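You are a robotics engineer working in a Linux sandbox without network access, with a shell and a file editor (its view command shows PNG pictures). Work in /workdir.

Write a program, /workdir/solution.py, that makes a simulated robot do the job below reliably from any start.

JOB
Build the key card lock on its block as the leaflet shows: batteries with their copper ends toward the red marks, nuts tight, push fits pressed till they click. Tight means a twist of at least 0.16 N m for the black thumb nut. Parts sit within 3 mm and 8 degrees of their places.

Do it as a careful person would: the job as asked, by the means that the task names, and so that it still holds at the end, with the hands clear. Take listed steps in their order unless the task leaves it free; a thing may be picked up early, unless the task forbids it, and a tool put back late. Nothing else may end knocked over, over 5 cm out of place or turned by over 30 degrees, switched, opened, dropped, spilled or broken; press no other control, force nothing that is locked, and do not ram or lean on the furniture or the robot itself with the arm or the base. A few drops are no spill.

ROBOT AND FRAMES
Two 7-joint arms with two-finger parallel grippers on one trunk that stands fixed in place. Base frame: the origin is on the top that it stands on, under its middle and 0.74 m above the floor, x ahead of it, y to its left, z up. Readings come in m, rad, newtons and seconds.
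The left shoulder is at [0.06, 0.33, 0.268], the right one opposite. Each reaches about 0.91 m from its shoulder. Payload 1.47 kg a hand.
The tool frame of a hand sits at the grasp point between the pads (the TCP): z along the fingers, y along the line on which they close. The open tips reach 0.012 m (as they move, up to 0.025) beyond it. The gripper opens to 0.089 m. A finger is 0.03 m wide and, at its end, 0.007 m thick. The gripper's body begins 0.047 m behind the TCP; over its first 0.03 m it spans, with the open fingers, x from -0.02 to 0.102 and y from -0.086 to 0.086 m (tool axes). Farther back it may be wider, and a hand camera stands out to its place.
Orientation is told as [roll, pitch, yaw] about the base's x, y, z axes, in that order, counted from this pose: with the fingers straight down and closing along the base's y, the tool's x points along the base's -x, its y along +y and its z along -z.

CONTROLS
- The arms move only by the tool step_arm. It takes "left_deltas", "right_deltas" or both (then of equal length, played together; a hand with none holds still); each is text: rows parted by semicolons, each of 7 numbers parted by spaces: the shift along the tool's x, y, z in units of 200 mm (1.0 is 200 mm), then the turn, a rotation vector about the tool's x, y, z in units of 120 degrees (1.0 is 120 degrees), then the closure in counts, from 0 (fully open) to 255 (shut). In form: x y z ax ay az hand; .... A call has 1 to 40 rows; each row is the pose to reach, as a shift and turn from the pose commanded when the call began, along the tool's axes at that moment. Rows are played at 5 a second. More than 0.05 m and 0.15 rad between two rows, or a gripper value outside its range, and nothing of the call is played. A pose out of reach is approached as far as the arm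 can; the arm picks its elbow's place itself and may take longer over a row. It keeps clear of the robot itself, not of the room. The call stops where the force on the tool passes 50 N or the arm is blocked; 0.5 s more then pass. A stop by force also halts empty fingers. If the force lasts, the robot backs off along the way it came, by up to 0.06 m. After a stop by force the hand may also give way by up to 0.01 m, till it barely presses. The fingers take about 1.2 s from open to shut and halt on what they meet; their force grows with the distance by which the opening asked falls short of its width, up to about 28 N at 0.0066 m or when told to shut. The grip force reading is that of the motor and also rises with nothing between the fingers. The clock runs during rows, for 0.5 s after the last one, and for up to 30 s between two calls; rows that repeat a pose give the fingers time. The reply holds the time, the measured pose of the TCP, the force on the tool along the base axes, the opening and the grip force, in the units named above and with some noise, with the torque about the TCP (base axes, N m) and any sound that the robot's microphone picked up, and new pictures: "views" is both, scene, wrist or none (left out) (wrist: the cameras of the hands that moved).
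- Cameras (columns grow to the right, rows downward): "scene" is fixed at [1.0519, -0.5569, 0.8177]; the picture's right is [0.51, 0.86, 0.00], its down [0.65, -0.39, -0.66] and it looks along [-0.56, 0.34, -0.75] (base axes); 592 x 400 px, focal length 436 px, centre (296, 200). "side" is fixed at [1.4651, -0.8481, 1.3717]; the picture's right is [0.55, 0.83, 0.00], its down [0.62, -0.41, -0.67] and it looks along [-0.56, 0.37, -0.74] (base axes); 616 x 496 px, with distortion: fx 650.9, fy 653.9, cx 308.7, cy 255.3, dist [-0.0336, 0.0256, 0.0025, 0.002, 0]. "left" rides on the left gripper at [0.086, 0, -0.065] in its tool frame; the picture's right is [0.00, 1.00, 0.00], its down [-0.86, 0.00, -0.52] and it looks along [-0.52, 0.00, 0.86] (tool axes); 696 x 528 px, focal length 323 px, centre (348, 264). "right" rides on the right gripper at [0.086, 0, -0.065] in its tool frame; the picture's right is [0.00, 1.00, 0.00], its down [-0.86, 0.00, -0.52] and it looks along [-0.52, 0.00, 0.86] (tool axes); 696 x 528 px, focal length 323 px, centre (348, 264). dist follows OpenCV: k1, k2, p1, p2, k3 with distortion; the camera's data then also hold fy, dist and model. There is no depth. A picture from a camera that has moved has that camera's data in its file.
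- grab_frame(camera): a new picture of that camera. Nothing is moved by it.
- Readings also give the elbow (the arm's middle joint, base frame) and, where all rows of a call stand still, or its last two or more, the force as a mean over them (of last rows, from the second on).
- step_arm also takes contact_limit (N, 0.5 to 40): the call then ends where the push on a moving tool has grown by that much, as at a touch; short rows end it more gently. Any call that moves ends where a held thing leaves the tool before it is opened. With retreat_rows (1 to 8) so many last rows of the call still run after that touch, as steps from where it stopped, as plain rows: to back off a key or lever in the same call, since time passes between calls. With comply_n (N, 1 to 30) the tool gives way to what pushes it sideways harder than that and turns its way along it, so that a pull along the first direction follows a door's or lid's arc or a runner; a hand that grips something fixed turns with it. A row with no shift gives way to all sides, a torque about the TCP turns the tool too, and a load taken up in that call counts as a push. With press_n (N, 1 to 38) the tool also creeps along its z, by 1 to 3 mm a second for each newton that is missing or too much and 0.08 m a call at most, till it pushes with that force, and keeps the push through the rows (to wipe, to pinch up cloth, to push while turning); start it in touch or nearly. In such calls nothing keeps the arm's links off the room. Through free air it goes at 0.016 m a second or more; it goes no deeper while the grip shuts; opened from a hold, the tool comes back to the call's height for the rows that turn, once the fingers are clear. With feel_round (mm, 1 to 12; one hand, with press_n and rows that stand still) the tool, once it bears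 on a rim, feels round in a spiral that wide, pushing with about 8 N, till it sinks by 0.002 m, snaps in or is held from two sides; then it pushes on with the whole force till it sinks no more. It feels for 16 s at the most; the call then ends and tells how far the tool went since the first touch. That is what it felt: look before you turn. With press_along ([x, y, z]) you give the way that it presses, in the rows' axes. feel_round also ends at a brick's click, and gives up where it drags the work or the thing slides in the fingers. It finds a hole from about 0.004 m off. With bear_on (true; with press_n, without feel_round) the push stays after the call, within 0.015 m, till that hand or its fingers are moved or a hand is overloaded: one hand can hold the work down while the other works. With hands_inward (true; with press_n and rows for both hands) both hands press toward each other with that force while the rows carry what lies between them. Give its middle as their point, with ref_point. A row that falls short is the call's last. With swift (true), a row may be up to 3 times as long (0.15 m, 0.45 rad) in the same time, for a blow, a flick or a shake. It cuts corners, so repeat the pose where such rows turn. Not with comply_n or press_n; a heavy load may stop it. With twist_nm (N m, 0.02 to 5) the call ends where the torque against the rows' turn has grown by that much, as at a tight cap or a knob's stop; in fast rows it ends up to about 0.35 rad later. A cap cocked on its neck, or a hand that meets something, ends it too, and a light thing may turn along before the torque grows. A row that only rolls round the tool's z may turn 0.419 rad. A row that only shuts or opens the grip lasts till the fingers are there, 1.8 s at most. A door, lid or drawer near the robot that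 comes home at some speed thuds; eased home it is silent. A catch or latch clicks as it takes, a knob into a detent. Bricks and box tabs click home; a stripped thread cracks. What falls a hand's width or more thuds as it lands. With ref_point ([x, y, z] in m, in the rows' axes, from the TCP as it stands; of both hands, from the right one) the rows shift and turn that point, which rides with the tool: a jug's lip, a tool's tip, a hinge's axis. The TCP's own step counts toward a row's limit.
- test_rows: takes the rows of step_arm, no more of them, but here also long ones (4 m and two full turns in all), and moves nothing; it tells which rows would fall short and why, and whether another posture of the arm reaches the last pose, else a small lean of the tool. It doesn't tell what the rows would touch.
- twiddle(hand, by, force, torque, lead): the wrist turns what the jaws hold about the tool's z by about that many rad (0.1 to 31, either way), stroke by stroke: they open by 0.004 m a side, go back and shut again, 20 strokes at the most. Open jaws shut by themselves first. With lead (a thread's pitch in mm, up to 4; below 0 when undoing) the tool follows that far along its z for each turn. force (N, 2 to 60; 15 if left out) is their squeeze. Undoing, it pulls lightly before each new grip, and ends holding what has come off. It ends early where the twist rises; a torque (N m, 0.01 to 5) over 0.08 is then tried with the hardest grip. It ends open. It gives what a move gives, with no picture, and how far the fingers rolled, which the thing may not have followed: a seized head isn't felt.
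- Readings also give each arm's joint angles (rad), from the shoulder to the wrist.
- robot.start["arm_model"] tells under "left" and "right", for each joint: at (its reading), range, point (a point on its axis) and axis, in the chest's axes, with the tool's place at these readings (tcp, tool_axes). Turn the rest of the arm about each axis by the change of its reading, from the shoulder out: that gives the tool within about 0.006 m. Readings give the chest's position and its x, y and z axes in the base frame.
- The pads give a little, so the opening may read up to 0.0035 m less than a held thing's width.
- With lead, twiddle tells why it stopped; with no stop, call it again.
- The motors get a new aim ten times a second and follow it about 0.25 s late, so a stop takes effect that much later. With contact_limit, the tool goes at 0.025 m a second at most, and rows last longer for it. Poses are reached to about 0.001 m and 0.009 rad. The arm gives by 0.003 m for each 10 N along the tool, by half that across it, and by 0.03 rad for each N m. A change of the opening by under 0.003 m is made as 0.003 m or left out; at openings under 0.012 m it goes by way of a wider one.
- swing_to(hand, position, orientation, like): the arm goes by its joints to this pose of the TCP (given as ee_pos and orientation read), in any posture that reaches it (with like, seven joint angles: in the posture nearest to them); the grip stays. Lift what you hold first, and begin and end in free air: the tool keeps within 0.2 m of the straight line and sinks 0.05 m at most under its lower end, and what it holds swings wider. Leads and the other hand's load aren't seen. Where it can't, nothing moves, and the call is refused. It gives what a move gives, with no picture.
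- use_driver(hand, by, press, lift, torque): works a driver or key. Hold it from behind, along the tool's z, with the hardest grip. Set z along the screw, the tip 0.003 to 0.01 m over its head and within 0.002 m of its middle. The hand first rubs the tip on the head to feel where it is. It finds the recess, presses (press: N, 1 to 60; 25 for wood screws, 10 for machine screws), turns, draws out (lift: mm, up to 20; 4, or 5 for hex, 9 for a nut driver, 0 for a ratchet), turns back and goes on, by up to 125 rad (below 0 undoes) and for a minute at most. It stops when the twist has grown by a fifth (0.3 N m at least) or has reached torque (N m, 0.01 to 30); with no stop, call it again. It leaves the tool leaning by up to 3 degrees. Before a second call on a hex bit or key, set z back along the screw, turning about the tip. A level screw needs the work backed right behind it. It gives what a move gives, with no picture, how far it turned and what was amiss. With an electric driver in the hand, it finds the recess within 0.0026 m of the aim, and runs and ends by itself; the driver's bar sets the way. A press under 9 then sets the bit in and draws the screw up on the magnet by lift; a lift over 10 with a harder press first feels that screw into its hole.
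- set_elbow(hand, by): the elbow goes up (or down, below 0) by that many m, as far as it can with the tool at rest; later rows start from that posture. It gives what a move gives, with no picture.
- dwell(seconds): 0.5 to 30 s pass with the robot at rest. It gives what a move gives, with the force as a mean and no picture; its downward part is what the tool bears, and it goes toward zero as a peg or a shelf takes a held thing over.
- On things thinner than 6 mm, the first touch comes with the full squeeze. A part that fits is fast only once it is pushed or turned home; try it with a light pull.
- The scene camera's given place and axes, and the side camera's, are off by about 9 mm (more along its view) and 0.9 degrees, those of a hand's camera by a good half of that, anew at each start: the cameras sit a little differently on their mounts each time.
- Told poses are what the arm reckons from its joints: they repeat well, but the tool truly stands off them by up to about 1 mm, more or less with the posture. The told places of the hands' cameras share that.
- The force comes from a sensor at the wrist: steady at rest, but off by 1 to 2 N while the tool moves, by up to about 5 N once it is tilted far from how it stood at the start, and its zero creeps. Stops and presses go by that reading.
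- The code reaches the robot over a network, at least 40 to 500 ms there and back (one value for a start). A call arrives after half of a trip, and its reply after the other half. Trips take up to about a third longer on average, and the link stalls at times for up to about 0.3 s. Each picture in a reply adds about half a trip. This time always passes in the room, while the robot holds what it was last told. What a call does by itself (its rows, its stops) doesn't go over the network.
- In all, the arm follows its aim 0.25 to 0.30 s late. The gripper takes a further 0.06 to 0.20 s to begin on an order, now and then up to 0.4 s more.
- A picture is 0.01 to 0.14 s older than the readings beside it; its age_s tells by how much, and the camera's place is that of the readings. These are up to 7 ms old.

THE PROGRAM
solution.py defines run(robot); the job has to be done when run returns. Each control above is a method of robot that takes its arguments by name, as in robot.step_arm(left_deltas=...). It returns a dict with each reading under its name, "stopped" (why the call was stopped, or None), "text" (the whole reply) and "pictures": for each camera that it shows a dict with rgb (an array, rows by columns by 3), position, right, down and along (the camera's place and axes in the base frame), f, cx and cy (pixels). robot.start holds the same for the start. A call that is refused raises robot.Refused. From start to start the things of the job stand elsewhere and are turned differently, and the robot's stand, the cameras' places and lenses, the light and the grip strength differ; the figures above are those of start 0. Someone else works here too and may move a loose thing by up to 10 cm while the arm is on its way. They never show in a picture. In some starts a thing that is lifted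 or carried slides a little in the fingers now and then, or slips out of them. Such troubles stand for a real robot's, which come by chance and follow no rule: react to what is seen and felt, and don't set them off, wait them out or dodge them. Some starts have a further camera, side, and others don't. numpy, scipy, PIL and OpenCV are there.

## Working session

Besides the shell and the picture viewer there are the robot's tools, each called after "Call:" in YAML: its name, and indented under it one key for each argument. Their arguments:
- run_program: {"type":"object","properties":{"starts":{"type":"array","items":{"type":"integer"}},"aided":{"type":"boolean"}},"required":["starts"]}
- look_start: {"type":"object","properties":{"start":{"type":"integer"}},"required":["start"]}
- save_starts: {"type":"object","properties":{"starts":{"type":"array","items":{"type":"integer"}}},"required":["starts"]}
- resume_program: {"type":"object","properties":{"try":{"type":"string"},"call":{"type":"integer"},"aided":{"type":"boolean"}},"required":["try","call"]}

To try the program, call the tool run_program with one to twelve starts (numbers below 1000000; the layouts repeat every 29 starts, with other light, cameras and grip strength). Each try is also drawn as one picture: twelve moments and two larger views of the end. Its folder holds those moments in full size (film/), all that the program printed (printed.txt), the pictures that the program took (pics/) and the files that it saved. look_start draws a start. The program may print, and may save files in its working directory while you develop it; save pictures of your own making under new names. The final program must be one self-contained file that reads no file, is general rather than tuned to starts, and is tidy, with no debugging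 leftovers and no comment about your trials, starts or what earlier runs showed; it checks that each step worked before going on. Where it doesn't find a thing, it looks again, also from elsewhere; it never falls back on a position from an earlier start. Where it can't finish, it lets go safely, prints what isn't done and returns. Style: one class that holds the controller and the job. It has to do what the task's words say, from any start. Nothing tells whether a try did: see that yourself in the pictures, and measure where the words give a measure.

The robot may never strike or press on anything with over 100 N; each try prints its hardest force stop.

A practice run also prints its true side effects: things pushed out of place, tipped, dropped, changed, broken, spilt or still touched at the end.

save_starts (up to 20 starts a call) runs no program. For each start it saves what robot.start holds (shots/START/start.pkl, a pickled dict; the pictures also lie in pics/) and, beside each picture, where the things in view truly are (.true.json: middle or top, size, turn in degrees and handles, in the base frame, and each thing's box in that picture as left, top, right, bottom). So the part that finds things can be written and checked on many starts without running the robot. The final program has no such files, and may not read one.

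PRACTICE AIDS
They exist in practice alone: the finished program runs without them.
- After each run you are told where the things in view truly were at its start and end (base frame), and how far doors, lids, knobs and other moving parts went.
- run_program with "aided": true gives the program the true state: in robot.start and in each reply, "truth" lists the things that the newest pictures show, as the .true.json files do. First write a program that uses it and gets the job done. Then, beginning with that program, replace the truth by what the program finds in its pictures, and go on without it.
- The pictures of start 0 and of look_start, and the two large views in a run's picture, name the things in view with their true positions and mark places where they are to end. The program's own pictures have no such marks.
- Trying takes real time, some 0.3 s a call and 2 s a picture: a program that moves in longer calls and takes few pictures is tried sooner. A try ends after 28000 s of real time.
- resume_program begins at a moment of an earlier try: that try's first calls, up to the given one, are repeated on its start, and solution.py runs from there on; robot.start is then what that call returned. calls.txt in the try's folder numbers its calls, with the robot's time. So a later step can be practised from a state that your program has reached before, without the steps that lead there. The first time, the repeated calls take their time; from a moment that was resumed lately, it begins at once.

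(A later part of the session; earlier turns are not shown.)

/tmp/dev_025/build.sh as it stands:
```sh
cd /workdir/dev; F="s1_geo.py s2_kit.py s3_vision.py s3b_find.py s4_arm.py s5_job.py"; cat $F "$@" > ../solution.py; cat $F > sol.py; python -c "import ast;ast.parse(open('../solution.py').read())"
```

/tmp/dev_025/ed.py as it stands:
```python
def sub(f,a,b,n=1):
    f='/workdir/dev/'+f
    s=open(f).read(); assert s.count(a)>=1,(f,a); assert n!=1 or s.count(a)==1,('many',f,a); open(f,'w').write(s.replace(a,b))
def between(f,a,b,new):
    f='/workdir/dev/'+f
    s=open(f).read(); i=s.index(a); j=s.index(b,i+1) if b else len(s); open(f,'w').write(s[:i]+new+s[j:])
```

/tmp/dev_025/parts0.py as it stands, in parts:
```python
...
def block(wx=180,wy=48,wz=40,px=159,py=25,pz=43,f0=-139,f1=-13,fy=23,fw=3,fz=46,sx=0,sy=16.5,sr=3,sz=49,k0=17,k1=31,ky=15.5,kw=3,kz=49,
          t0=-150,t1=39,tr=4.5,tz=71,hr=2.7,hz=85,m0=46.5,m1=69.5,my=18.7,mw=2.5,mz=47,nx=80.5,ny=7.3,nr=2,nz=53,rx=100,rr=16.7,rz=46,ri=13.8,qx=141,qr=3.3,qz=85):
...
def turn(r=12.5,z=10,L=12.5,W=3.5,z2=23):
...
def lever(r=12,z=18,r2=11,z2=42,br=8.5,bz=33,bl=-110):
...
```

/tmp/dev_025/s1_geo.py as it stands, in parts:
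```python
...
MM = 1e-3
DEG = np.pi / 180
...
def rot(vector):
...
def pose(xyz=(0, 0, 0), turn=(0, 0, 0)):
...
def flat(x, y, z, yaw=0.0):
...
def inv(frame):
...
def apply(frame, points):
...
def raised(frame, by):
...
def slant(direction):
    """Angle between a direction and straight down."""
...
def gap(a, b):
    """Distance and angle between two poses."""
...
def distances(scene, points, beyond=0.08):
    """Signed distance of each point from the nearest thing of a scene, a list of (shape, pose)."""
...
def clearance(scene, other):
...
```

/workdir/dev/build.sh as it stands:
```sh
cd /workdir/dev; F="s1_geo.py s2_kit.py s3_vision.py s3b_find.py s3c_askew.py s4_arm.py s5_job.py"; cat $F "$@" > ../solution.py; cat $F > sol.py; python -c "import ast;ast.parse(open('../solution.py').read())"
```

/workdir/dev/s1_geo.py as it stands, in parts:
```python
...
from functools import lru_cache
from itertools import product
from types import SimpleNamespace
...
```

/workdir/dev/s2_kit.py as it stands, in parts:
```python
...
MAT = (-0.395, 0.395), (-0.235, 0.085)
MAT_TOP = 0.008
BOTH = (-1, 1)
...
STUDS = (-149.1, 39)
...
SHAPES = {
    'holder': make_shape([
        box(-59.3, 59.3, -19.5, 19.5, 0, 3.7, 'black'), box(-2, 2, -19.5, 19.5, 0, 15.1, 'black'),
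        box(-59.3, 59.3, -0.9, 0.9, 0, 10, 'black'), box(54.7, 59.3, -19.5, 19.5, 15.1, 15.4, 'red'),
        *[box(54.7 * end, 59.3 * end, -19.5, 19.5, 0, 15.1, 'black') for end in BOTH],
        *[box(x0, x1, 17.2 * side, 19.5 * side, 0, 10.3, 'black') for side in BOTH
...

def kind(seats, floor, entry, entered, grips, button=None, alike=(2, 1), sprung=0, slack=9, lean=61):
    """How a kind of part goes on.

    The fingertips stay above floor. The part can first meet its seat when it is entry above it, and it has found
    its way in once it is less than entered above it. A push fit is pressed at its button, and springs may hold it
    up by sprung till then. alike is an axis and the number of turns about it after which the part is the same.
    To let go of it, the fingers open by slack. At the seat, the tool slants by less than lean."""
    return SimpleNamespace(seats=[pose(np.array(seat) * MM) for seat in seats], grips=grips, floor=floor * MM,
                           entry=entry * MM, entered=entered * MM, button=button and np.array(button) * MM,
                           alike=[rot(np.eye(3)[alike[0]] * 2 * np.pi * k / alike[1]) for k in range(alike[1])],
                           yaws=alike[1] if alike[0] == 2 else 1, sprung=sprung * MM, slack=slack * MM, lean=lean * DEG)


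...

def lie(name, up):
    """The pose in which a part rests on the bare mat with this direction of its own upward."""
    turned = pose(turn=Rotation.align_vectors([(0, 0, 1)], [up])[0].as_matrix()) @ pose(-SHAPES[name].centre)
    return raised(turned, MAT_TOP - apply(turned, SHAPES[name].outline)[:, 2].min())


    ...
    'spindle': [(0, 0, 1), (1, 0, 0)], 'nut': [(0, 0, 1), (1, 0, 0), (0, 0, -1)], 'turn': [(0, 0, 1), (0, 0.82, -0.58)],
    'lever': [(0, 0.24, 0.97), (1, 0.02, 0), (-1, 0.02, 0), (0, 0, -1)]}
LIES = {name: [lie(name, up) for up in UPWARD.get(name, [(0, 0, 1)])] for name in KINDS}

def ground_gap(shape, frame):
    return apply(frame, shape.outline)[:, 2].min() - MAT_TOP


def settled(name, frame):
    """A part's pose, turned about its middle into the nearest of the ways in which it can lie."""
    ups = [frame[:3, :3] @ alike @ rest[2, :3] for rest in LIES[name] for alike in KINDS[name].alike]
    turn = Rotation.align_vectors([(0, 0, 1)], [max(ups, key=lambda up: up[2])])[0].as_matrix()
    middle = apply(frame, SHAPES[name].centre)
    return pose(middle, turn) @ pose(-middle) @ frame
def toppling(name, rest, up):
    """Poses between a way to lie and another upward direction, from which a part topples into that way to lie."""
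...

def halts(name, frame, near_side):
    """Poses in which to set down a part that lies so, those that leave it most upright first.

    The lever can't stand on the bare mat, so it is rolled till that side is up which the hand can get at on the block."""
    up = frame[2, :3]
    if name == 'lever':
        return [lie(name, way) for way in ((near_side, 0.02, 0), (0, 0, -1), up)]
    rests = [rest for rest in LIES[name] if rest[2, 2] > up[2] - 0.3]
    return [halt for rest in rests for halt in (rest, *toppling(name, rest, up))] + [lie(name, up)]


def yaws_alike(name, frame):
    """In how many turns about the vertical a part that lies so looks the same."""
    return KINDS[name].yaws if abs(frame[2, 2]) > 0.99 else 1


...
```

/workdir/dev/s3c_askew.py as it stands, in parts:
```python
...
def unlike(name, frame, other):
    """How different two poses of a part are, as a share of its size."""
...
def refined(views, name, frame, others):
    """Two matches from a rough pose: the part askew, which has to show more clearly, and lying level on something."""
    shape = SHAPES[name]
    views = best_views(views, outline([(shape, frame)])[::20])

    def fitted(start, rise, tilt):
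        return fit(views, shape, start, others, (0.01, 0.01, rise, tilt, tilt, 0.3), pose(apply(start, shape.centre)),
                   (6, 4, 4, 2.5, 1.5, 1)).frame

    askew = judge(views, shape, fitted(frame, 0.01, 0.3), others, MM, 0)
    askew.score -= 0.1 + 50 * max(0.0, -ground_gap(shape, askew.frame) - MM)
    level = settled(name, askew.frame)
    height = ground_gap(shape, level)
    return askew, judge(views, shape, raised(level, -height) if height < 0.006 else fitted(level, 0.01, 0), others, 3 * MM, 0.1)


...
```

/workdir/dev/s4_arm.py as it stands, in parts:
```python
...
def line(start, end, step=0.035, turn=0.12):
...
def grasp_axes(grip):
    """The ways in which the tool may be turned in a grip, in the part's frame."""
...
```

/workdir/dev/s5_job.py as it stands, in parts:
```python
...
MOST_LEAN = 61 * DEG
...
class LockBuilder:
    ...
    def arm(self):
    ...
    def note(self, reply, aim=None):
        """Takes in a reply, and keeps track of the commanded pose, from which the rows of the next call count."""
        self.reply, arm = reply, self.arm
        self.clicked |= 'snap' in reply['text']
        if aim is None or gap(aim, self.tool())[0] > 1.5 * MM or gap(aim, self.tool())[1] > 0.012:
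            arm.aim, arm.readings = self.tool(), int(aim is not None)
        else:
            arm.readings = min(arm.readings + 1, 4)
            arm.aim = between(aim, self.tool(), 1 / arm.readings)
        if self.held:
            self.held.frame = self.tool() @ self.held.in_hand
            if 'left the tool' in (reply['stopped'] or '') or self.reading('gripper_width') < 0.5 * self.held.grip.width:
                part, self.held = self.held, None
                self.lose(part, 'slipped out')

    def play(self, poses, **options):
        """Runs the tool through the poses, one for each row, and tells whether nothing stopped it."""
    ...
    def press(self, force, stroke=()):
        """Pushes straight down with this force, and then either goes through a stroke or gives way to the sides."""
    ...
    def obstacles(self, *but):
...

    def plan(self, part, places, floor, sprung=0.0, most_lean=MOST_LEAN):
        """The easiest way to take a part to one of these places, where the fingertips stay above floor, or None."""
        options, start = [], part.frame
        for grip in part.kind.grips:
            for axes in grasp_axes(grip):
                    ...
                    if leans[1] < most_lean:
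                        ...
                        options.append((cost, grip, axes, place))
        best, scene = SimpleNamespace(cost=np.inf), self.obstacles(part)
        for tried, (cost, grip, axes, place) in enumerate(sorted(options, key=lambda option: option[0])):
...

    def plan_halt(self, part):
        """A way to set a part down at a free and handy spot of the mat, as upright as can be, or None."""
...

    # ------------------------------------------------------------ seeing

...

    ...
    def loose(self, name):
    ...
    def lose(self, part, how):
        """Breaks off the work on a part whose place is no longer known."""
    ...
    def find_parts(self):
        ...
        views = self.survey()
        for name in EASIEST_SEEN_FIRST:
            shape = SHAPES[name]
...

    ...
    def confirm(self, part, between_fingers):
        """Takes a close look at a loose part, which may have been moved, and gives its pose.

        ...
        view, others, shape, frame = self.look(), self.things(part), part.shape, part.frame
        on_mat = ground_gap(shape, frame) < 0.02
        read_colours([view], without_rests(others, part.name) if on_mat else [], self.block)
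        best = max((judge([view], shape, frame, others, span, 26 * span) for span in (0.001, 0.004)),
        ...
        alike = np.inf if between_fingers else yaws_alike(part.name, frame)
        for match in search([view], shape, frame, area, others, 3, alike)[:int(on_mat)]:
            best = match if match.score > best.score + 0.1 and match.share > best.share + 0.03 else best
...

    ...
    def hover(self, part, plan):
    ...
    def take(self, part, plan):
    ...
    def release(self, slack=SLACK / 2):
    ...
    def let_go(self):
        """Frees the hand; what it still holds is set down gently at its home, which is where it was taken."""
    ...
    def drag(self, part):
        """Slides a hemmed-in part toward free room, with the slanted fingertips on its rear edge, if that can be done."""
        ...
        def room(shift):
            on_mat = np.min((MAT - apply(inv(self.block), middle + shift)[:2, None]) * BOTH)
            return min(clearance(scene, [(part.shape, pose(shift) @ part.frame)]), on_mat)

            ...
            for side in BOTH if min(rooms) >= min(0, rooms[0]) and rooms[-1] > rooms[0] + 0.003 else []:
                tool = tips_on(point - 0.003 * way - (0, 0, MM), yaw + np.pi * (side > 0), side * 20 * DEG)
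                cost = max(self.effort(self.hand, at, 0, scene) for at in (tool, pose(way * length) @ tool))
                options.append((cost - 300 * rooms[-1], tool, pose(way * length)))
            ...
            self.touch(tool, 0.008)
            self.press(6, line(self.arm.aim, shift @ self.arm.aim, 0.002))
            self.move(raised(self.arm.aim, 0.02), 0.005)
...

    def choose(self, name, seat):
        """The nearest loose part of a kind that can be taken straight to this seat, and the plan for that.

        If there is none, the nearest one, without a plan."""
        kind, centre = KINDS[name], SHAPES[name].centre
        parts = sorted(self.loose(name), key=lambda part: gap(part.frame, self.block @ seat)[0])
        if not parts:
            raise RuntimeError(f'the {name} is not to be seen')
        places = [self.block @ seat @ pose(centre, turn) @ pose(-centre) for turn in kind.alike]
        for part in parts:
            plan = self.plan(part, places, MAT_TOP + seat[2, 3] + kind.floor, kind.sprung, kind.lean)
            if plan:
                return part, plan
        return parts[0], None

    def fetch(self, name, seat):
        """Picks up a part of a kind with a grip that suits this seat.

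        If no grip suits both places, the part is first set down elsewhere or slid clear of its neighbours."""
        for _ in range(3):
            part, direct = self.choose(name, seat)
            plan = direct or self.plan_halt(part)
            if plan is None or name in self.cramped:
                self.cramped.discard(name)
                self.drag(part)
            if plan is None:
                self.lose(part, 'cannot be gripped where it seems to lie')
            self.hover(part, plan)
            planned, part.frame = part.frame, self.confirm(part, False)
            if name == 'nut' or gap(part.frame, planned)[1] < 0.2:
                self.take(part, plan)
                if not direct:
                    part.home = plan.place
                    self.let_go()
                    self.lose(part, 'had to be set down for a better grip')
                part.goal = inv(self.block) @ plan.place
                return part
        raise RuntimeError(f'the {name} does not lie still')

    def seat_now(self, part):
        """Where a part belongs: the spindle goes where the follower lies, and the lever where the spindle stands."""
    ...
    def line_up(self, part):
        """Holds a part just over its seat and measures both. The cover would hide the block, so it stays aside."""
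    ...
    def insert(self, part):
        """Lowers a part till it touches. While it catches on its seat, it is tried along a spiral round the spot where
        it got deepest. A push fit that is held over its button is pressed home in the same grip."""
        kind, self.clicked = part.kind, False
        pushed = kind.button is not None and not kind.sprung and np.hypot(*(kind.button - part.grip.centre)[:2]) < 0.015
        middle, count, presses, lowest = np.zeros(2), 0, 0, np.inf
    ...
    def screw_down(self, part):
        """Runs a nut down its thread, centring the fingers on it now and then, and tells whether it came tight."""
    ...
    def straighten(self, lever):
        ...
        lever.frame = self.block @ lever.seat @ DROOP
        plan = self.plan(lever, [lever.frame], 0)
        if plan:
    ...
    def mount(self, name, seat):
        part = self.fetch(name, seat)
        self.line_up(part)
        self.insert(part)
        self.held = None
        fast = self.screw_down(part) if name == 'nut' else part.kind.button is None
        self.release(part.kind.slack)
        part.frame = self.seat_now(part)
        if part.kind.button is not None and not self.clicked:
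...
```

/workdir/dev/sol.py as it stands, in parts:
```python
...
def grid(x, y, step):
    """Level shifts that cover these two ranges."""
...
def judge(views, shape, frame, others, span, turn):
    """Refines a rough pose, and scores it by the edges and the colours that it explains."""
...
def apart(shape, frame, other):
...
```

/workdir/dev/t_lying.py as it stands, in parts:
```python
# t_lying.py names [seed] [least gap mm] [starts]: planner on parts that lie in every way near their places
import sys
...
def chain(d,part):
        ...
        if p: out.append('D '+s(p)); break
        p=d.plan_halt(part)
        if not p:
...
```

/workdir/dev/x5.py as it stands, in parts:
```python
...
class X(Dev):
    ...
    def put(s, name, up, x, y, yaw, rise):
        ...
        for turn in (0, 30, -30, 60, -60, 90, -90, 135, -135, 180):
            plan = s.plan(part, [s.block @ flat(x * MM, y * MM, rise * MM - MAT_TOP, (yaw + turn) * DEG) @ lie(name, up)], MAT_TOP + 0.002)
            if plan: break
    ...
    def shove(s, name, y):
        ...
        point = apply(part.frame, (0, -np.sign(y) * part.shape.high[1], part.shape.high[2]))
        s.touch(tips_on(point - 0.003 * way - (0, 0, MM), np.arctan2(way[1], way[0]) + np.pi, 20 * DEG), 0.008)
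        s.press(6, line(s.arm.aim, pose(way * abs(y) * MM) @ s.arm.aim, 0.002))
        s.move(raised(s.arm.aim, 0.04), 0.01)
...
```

```bash
cd /workdir && cat > /tmp/e4.py <<'E'
exec(open('/workdir/dev/ed.py').read())
between('s2_kit.py','def kind(seats','EASIEST_SEEN_FIRST','''def kind(seats, floor, entry, entered, grips, spare, button=None, alike=(2, 1), sprung=0, slack=9, lean=61):
    """How a kind of part goes on.

    The fingertips stay above floor. The part can first meet its seat when it is entry above it, and it has found
    its way in once it is less than entered above it. The spare grips only serve to right a part or to free it.
    A push fit is pressed at its button, and springs may hold it up by sprung till then. alike is an axis and the
    number of turns about it after which the part is the same. To let go of it, the fingers open by slack.
    At the seat, the tool slants by less than lean."""
    return SimpleNamespace(seats=[pose(np.array(seat) * MM) for seat in seats], grips=grips, spare=spare, floor=floor * MM,
                           entry=entry * MM, entered=entered * MM, button=button and np.array(button) * MM,
                           alike=[rot(np.eye(3)[alike[0]] * 2 * np.pi * k / alike[1]) for k in range(alike[1])],
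                           yaws=alike[1] if alike[0] == 2 else 1, sprung=sprung * MM, slack=slack * MM, lean=lean * DEG)


# in the order of the leaflet
KINDS = {
    'holder': kind([(-77, 0, 43.2)], floor=5, entry=4, entered=2.4, button=(0, 0, 15.1),
                   grips=[grip(1, -12, 12, -19.6, 19.6, 7, 15)],
                   spare=[grip(0, -2, 2, -12, 12, 12, 15, cost=2), grip(2, -2, 2, -17, 17, 0, 15.1),
                          *(grip(1, 44 * end, 58 * end, -19.6, 19.6, 7, 15) for end in BOTH)]),
    'battery': kind([(-77 + x, y, 47) for y in (-9.05, 9.05) for x in (-28.4, 28.4)], floor=-3, entry=12, entered=8.5,
                    button=(0, 0, 13.6), alike=(0, 24), sprung=7.5, slack=5,
                    grips=[grip(1, -7, 7, -6.9, 6.9, 7, 7, spin=0)], spare=[grip(0, -24.8, 24.8, -1.5, 1.5, 5.5, 8.5)]),
    'reader': kind([(11, 0, 42)], floor=3.8, entry=8, entered=6.7, button=(0, 0, 20.6),
                   grips=[grip(1, 4, 18, -20.9, 20.9, 7, 9.8)],
                   spare=[grip(1, -14, 4, -10.85, 10.85, 14, 20), grip(0, -14.9, 4.6, -10, 10, 14, 20),
                          grip(1, -18, -4, -20.9, 20.9, 8, 10)]),
    'motor': kind([(57, 0, 43.2)], floor=6, entry=5, entered=1.9, button=(0, -9, 17.5),
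                  grips=[grip(1, -7, 7, -16, 16, 9, 15)],
                  spare=[grip(1, -7, 7, -16, 16, 0, 8), grip(0, -7.95, 7.95, -15, -3, 2, 16)]),
    'follower': kind([(99, 0, 43.2)], floor=4.5, entry=7, entered=1, grips=[grip(1, 0, 0, -12.9, 12.9, 6, 13)],
                     spare=[grip(1, 0, 0, -12.9, 12.9, 1, 12, spin=2), grip(2, -10, 10, -10, 10, 0, 13)]),
    'spindle': kind([(99, 0, 43.2)], floor=15, entry=14, entered=4, alike=(2, 4),
                    grips=[grip(axis, -4, 4, -4, 4, 32, 50) for axis in (0, 1)],
                    spare=[grip(1, 0, 0, -8.3, 8.3, 22.4, 26.1, spin=2), grip(2, -3, 3, -3, 3, 0, 50.5, cost=4)]),
    'cover': kind([(0, 0, 40)], floor=8, entry=55, entered=1.2, grips=[grip(1, -12, 12, -29, 29, 14, 32)],
                  spare=[grip(2, -12, 12, -29, 29, 0, 34)]),
    'nut': kind([(x, 0, 74) for x in STUDS], floor=3.5, entry=11, entered=6.5, alike=(2, 12), lean=1,
                grips=[grip(1, 0, 0, -10.9, 10.9, 5, 11.5, spin=2)],
                spare=[grip(1, 0, 0, -10.9, 10.9, 0, 6, spin=2), grip(2, -8, 8, -8, 8, 0, 13.7)]),
    'turn': kind([(138, 0, 74.5)], floor=10.5, entry=9, entered=5, button=(0, 0, 22.5), alike=(2, 2),
                 grips=[grip(1, -12, 12, -4, 4, 13, 23)], spare=[grip(0, -12.8, 12.8, -2, 2, 3, 20)]),
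    'lever': kind([(99, 0, 74.5)], floor=6, entry=20, entered=8, button=(0, 0, 42.3), lean=91,
                  grips=[grip(0, -8.8, 8.8, y - 12, y + 12, 33, 33, spin=1, cost=cost) for y, cost in ((-29, 0), (-60, 3))],
                  spare=[grip(1, 0, 0, -11.9, 11.9, 2, 14)]),
}
''')
between('s2_kit.py','def halts(name','def yaws_alike','''def better_lies(name, frame, near_side):
    """Poses in which to set down a part so that it comes to lie more upright than it does, the best first.

    A fallen lever is rolled instead, till that side is up which the hand can get at on the block."""
    up = frame[2, :3]
    if name == 'lever':
        ways = [(near_side, 0.02, 0), (0, 0, -1)] * bool(max(up[2], up[0] * near_side) < 0.9)
        return [lie(name, way) for way in ways if up @ way < 0.9]
    return [halt for rest in LIES[name] if rest[2, 2] > up[2] + 0.02 for halt in (rest, *toppling(name, rest, up))]


''')
between('s5_job.py','    def plan(self, part','        best, scene = SimpleNamespace(cost=np.inf)','''    def plan(self, part, places, halt=False):
        """The easiest way to take a part to one of these places, on its seat or for a halt on the mat, or None."""
        options, start, kind = [], part.frame, part.kind
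        floor, sprung = (MAT_TOP + 0.002, 0) if halt else (MAT_TOP + kind.seats[0][2, 3] + kind.floor, kind.sprung)
        for grip, extra in [(grip, 0) for grip in kind.grips] + [(grip, 4) for grip in kind.spare * halt]:
            for axes in grasp_axes(grip):
                for place in places if slant(start[:3, :3] @ axes[:, 2]) < MOST_LEAN else []:
                    turns = [frame[:3, :3] @ axes for frame in (start, place)]
                    leans = np.array([slant(turn[:, 2]) for turn in turns])
                    if leans[1] < (MOST_LEAN if halt else kind.lean):
                        sight = sum(max(0.0, slant(turn @ (-0.6, 0, 0.8)) - 0.8) for turn in turns)
                        cost = grip.cost + extra + leans @ (0.4 + leans) + 2 * sight + 0.3 * gap(start, place)[1]
                        options.append((cost, grip, axes, place))
''')
between('s5_job.py','    def plan_halt(self','    # ------------------------------------------------------------ seeing','''    def plan_seat(self, part, seat):
        centre = part.shape.centre
        return self.plan(part, [self.block @ seat @ pose(centre, turn) @ pose(-centre) for turn in part.kind.alike])

    def halts(self, part, anyhow):
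        """Plans to set a part down at a free and handy spot of the mat in a better way to lie, or else anyhow."""
        size, start = part.shape.radius, part.frame
        spots = apply(self.block, grid(*((low + size / 2 + 0.02, high - size / 2 - 0.02) for low, high in MAT), 0.015))
        reach = np.min([np.linalg.norm((spots - arm.points[0])[:, :2], axis=1) for arm in self.arms.values()], axis=0)
        spot = spots[np.argmax(distances(self.obstacles(part), spots, size + 0.07) - 0.3 * np.abs(reach - 0.45))]
        near_side = np.sign(apply(inv(self.block), self.arm.points[0])[0] - 0.1)
        for rest in better_lies(part.name, start, near_side) + [lie(part.name, start[2, :3])] * anyhow:
            places = [flat(*spot[:2], 0, yaw * DEG) @ rest for yaw in range(0, 360, 45)]
            while plan := self.plan(part, places, halt=True):
                yield plan
                places = [place for place in places if place is not plan.place]

    def plan_halt(self, part, seat):
        """A way to set a part down, if possible so that it can be taken on from there, or None."""
        start, plans = part.frame, []
        for plan in islice(self.halts(part, True), 6):
            plans.append(plan)
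            part.frame = on_mat(part.shape, settled(part.name, plan.place))
            onward = self.plan_seat(part, seat) or next(self.halts(part, False), None)
            part.frame = start
            if onward:
                return plan
        return next(iter(plans), None)

''')
between('s5_job.py','    def choose(self','    def seat_now','''    def choose(self, name, seat):
        """The nearest loose part of a kind that can be taken straight to this seat, and the plan for that.

        If there is none, or if the nearest one lies in the way of the others, that one, without a plan."""
        place = raised(self.block @ seat, KINDS[name].sprung)
        parts = sorted(self.loose(name), key=lambda part: apart(part.shape, part.frame, place))
        if not parts:
            raise RuntimeError(f'the {name} is not to be seen')
        for part in parts:
            plan = self.plan_seat(part, seat)
            if plan or clearance([(part.shape, part.frame)], [(part.shape, place)]) < 0:
                return part, plan
        return parts[0], None

    def fetch(self, name, seat):
        """Picks up a part of a kind with a grip that suits this seat, unless it has fallen into that seat.

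        If no grip suits both places, the part is first set down elsewhere or slid clear of its neighbours."""
        for _ in range(3):
            part, direct = self.choose(name, seat)
            part.goal = inv(self.block) @ direct.place if direct else seat
            if not direct and unlike(name, part.frame, raised(self.block @ seat, part.kind.sprung)) < 0.3:
                return part
            plan = direct or self.plan_halt(part, seat)
            if plan is None or name in self.cramped:
                self.cramped.discard(name)
                self.drag(part)
            if plan is None:
                self.lose(part, 'cannot be gripped where it seems to lie')
            self.hover(part, plan)
            planned, part.frame = part.frame, self.confirm(part, False)
            if name == 'nut' or gap(part.frame, planned)[1] < 0.2:
                self.take(part, plan)
                if not direct:
                    part.home = plan.place
                    self.let_go()
                    self.lose(part, 'had to be set down for a better grip')
                return part
        raise RuntimeError(f'the {name} does not lie still')

''')
sub('s5_job.py',"""        self.line_up(part)
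        self.insert(part)
        self.held = None
        fast = self.screw_down(part) if name == 'nut' else part.kind.button is None
        self.release(part.kind.slack)
""","""        if self.held:
            self.line_up(part)
            self.insert(part)
            self.held = None
            fast = self.screw_down(part) if name == 'nut' else part.kind.button is None
            self.release(part.kind.slack)
""")
sub('s5_job.py',"        part = self.fetch(name, seat)\n","        part, fast, self.clicked = self.fetch(name, seat), False, False\n")
sub('s5_job.py',"        kind, self.clicked = part.kind, False\n","        kind = part.kind\n")
sub('s5_job.py',"side * 20 * DEG)","side * 30 * DEG)")
sub('s5_job.py',"for at in (tool, pose(way * length) @ tool))","for at in (raised(tool, 0.003), pose(way * length) @ tool))")
sub('s5_job.py',"self.press(6, line(","self.press(8, line(")
sub('x5.py',"20 * DEG), 0.008)","30 * DEG), 0.008)"); sub('x5.py',"s.press(6,","s.press(8,")
sub('s5_job.py',"        on_mat = ground_gap(shape, frame) < 0.02\n","        low = ground_gap(shape, frame) < 0.02\n")
sub('s5_job.py',"if on_mat else [], self.block)","if low else [], self.block)")
sub('s5_job.py',"[:int(on_mat)]","[:int(low)]")
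sub('s5_job.py',"            on_mat = np.min(","            margin = np.min(")
sub('s5_job.py',"part.frame)]), on_mat)","part.frame)]), margin)")
sub('s2_kit.py',"""    return raised(turned, MAT_TOP - apply(turned, SHAPES[name].outline)[:, 2].min())
""","""    return on_mat(SHAPES[name], turned)
""")
sub('s2_kit.py',"""def ground_gap(shape, frame):
    return apply(frame, shape.outline)[:, 2].min() - MAT_TOP


""","")
sub('s2_kit.py',"def lie(name, up):","""def ground_gap(shape, frame):
    return apply(frame, shape.outline)[:, 2].min() - MAT_TOP


def on_mat(shape, frame):
    return raised(frame, -ground_gap(shape, frame))


def lie(name, up):""")
sub('s3c_askew.py',"""    height = ground_gap(shape, level)
    return askew, judge(views, shape, raised(level, -height) if height < 0.006 else fitted(level, 0.01, 0), others, 3 * MM, 0.1)
""","""    level = on_mat(shape, level) if ground_gap(shape, level) < 0.006 else fitted(level, 0.01, 0)
    return askew, judge(views, shape, level, others, 3 * MM, 0.1)
""")
sub('t_lying.py',"d.plan_halt(part)","d.plan_halt(part,KINDS[name].seats[0])")
sub('x5.py',"@ lie(name, up)], MAT_TOP + 0.002)","@ lie(name, up)], True)")
E
python3 /tmp/e4.py; sed -i 's/^from itertools import product/from itertools import islice, product/' dev/s1_geo.py; head -22 dev/s1_geo.py; python3 --version; sh dev/build.sh
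python3 -m cProfile -s tottime dev/t_lying.py spindle1,follower2 0 7 0,22 | head -24
```

```text
"""Builds the key card lock on its test block.

Every thing of the kit is known by its shape, made of boxes and cylinders. The shapes are matched to the
pictures, first by their colours to find them and then by their edges to measure them. The hand cameras are
calibrated on the block. Lengths are in metres, except in the tables of shapes, which are in millimetres.
"""
from functools import lru_cache
from itertools import islice, product
from types import SimpleNamespace

import cv2
import numpy as np
from scipy.spatial.transform import Rotation

MM = 1e-3
DEG = np.pi / 180
DOWN = np.diag([-1.0, 1.0, -1.0])


# ---------------------------------------------------------------- frames

def rot(vector):
Python 3.13.15
         5773387 function calls (5758477 primitive calls) in 5.740 seconds

   Ordered by: internal time

   ncalls  tottime  percall  cumtime  percall filename:lineno(function)
    15791    0.694    0.000    1.434    0.000 <string>:931(forward)
   113586    0.533    0.000    0.533    0.000 {Rodrigues}
   118652    0.520    0.000    0.520    0.000 {method 'reduce' of 'numpy.ufunc' objects}
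      801    0.380    0.000    1.087    0.001 <string>:194(distances)
     2220    0.274    0.000    3.577    0.002 <string>:942(posture)
    14748    0.215    0.000    0.843    0.000 <string>:26(rotvec)
    14752    0.192    0.000    0.390    0.000 numeric.py:2373(isclose)
    16009    0.169    0.000    0.571    0.000 numeric.py:1556(cross)
    22490    0.164    0.000    0.167    0.000 <string>:45(apply)
    96063    0.140    0.000    0.222    0.000 numeric.py:1420(normalize_axis_tuple)
    84599    0.112    0.000    0.153    0.000 _twodim_base_impl.py:176(eye)
     1081    0.108    0.000    0.191    0.000 <string>:1026(best_hold)
    13884    0.104    0.000    0.144    0.000 _index_tricks_impl.py:344(__getitem__)
    48027    0.099    0.000    0.364    0.000 numeric.py:1482(moveaxis)
    37169    0.093    0.000    0.241    0.000 _linalg.py:2623(norm)
    24621    0.075    0.000    0.163    0.000 <string>:41(inv)
    64/61    0.071    0.001    0.078    0.001 {built-in method _imp.create_dynamic}
    41848    0.067    0.000    0.162    0.000 <string>:30(pose)
    12061    0.061    0.000    0.151    0.000 _linalg.py:382(solve)
```

```bash
cd /workdir && cat > /tmp/e5.py <<'E'
exec(open('/workdir/dev/ed.py').read())
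sub('s5_job.py',"self.plan(lever, [lever.frame], 0)","self.plan(lever, [lever.frame])")
sub('s5_job.py',"            if not direct and unlike(name, part.frame, raised(self.block @ seat, part.kind.sprung)) < 0.3:","            if not direct and name == 'battery' and unlike(name, part.frame, raised(self.block @ seat, 0.005)) < 0.3:")
sub('s5_job.py',"unless it has fallen into that seat.","unless it is a battery that has fallen into it.")
sub('s2_kit.py',"""    'lever': [(0, 0.24, 0.97),""","""    'cover': [(0, 0, 1), (0, 1, 0), (0, -1, 0), (0, 0, -1)], 'lever': [(0, 0.24, 0.97),""")
sub('s2_kit.py',"spare=[grip(2, -12, 12, -29, 29, 0, 34)]","spare=[grip(1, -12, 12, -29, 29, 2, 20), grip(2, -12, 12, -29, 29, 0, 34)]")
E
python3 /tmp/e5.py; sh dev/build.sh
export OMP_NUM_THREADS=1 OPENBLAS_NUM_THREADS=1; (timeout 570 python3 dev/t_lying.py spindle,follower,nut12,turn1,holder12,cover13 1 7 0,3,22 > /tmp/p0.txt 2>&1 & timeout 570 python3 dev/t_lying.py lever,reader12,motor13 1 7 0,3,22 > /tmp/p1.txt 2>&1; wait); cat /tmp/p0.txt /tmp/p1.txt
```

```text
spindle0 [0 r8 D r1 g1 30/30 1s] [3 r19 D r1 g0 15/15 0s] [22 r16 D l1 g1 8/8 1s]
Traceback (most recent call last):
  File "/workdir/dev/t_lying.py", line 44, in <module>
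    d,part,room=setup(name,k,n); t=time.process_time(); out=chain(d,part)
                                                            ~~~~~^^^^^^^^
  File "/workdir/dev/t_lying.py", line 34, in chain
    out.append('h %s t%.0f'%(s(p),tilt_of(p.place)/DEG))
                             ~^^^
  File "/workdir/dev/t_lying.py", line 27, in <lambda>
    s=lambda p:'%s%.0f g%d %.0f/%.0f'%(p.hand[0],p.cost,[g is p.grip for g in part.kind.grips].index(True),slant((part.frame@p.grasp)[:3,2])/DEG,slant((p.place@p.grasp)[:3,2])/DEG)
                                                        ~~~~~~~~~~~~~~~~~~~~~~~~~~~~~~~~~~~~~~~~~~~~^^^^^^
ValueError: True is not in list
Traceback (most recent call last):
  File "/workdir/dev/t_lying.py", line 44, in <module>
    d,part,room=setup(name,k,n); t=time.process_time(); out=chain(d,part)
                                                            ~~~~~^^^^^^^^
  File "/workdir/dev/t_lying.py", line 34, in chain
    out.append('h %s t%.0f'%(s(p),tilt_of(p.place)/DEG))
                             ~^^^
  File "/workdir/dev/t_lying.py", line 27, in <lambda>
    s=lambda p:'%s%.0f g%d %.0f/%.0f'%(p.hand[0],p.cost,[g is p.grip for g in part.kind.grips].index(True),slant((part.frame@p.grasp)[:3,2])/DEG,slant((p.place@p.grasp)[:3,2])/DEG)
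                                                        ~~~~~~~~~~~~~~~~~~~~~~~~~~~~~~~~~~~~~~~~~~~~^^^^^^
ValueError: True is not in list
```

```bash
cd /workdir && sed -i 's/for g in part.kind.grips\]/for g in part.kind.grips+part.kind.spare]/' dev/t_lying.py
export OMP_NUM_THREADS=1 OPENBLAS_NUM_THREADS=1; (timeout 570 python3 dev/t_lying.py spindle1,follower,nut12,turn1,holder12,cover13 1 7 0,3,22 > /tmp/p0.txt 2>&1 & timeout 570 python3 dev/t_lying.py lever,reader12,motor13 1 7 0,3,22 > /tmp/p1.txt 2>&1; wait); cat /tmp/p0.txt /tmp/p1.txt
```

```text
spindle1 [0 r13 h r5 g2 15/15 t90 > D r5 g1 30/60 4s] [3 r20 h r11 g3 30/30 t90 > D r5 g1 30/60 4s] [22 r36 D l6 g1 30/60 1s]
follower0 [0 r26 D r4 g0 30/30 0s] [3 r10 D r3 g0 45/45 0s] [22 r25 D l4 g0 30/30 0s]
follower1 [0 r51 h r4 g0 22/53 t15 > D r1 g0 0/0 3s] [3 r49 h r4 g0 15/60 t15 > D r1 g0 0/0 3s] [22 r47 h l3 g0 15/60 t15 > D l1 g0 0/0 1s]
follower2 [0 r28 h r8 g1 30/30 t180 > h r11 g1 52/23 t105 > h r2 g0 15/60 t15 > D r1 g0 0/0 6s] [3 r46 h r12 g1 23/23 t180 > h r8 g1 60/15 t105 > h r3 g0 15/60 t15 > D r1 g0 0/0 6s] [22 r44 h l9 g1 52/23 t105 > h l3 g0 60/15 t15 > D l1 g0 0/0 2s]
nut1 [0 r72 h r3 g0 15/60 t15 > D r0 g0 0/0 4s] [3 r14 h r5 g0 15/60 t15 > D r0 g0 0/0 4s] [22 r61 h l3 g0 60/15 t15 > D l0 g0 0/0 3s]
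nut2 [0 r13 h r1 g0 0/0 t180 > h r9 g1 37/38 t105 > h r2 g0 7/58 t25 > D r0 g0 0/0 23s] [3 r76 h r8 g1 60/15 t105 > h r2 g0 7/58 t25 > D r0 g0 0/0 10s] [22 r37 h l6 g0 60/15 t105 > h l3 g0 15/60 t15 > D l0 g0 0/0 5s]
turn1 [0 r80 h r6 g1 5/5 t125 > h r11 g1 58/32 t35 > D r1 g0 7/7 5s] [3 r42 h r5 g1 2/2 t125 > h r10 g1 58/32 t35 > D r0 g0 0/0 2s] [22 r70 h l10 g1 58/32 t35 > D l0 g0 0/0 0s]
holder1 [0 r29 h r12 g1 52/38 t0 > D r1 g0 0/0 1s] [3 r21 h r12 g1 52/38 t0 > D r1 g0 0/0 1s] [22 r33 h l7 g2 22/49 t45 > D l4 g0 8/8 12s]
holder2 [0 r20 h r11 g1 60/30 t0 > D r1 g0 0/0 1s] [3 r40 h r12 g1 52/38 t0 > D r1 g0 0/0 1s] [22 r58 h l7 g2 15/47 t45 > D l2 g0 0/0 11s]
cover1 [0 r28 h r7 g2 0/45 t45 > D r0 g0 0/0 23s] [3 r45 h r6 g2 0/45 t45 > D r0 g0 0/0 28s] [22 r46 h l7 g2 0/45 t45 > D l0 g0 0/0 29s]
cover3 [0 r11 h r1 g0 0/0 t180 > h r0 g0 0/0 t180 > h r0 g0 0/0 t180 > h r0 g0 0/0 t180 > h r0 g0 0/0 t180 > h r0 g0 0/0 t180 > LOOP 25s] [3 r21 h r2 g0 0/0 t180 > h r0 g0 0/0 t180 > h r0 g0 0/0 t180 > h r0 g0 0/0 t180 > h r0 g0 0/0 t180 > h r0 g0 0/0 t180 > LOOP 36s] [22 r16 h l1 g0 0/0 t180 > h l0 g0 0/0 t180 > h l0 g0 0/0 t180 > h l0 g0 0/0 t180 > h l0 g0 0/0 t180 > h l0 g0 0/0 t180 > LOOP 17s]
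lever0 [0 r13 NONE 17s] [3 r24 h r12 g2 54/54 t14 > D r0 g0 6/7 16s] [22 r19 D l2 g0 29/33 2s]
lever1 [0 r13 NONE 4s] [3 r46 NONE 5s] [22 r31 D l9 g0 46/90 1s]
lever2 [0 r41 h r6 g2 38/38 t90 > D r7 g0 39/90 6s] [3 r10 h r9 g2 45/45 t90 > D r7 g0 39/90 6s] [22 r8 D l11 g1 31/90 2s]
lever3 [0 r22 NONE 4s] [3 r31 NONE 4s] [22 r20 h l9 g2 30/60 t90 > D l8 g0 46/90 2s]
reader1 [0 r21 h r5 g0 37/54 t13 > D r2 g0 6/8 1s] [3 r57 h r6 g0 52/39 t13 > D r2 g0 6/8 2s] [22 r37 h l6 g0 52/39 t13 > D l2 g0 2/15 3s]
reader2 [0 r21 h r4 g0 15/61 t104 > h r5 g0 59/32 t13 > D r1 g0 6/8 6s] [3 r7 h r4 g0 15/61 t104 > h r6 g0 37/54 t13 > D r2 g0 6/8 3s] [22 r43 h l2 g0 15/61 t104 > h l5 g0 59/7 t38 > D l2 g0 2/15 35s]
motor1 [0 r28 h r4 g0 15/60 t15 > D r1 g0 0/0 1s] [3 r36 h r4 g0 15/60 t15 > D r1 g0 0/0 1s] [22 r41 h l4 g0 15/60 t15 > D l0 g0 0/0 1s]
motor3 [0 r48 h r9 g1 17/60 t105 > h r4 g0 15/60 t15 > D r1 g0 0/0 3s] [3 r42 h r8 g1 60/15 t105 > h r4 g0 60/15 t15 > D r1 g0 0/0 2s] [22 r16 h l8 g1 60/15 t105 > h l5 g0 45/30 t15 > D l1 g0 0/0 3s]
```

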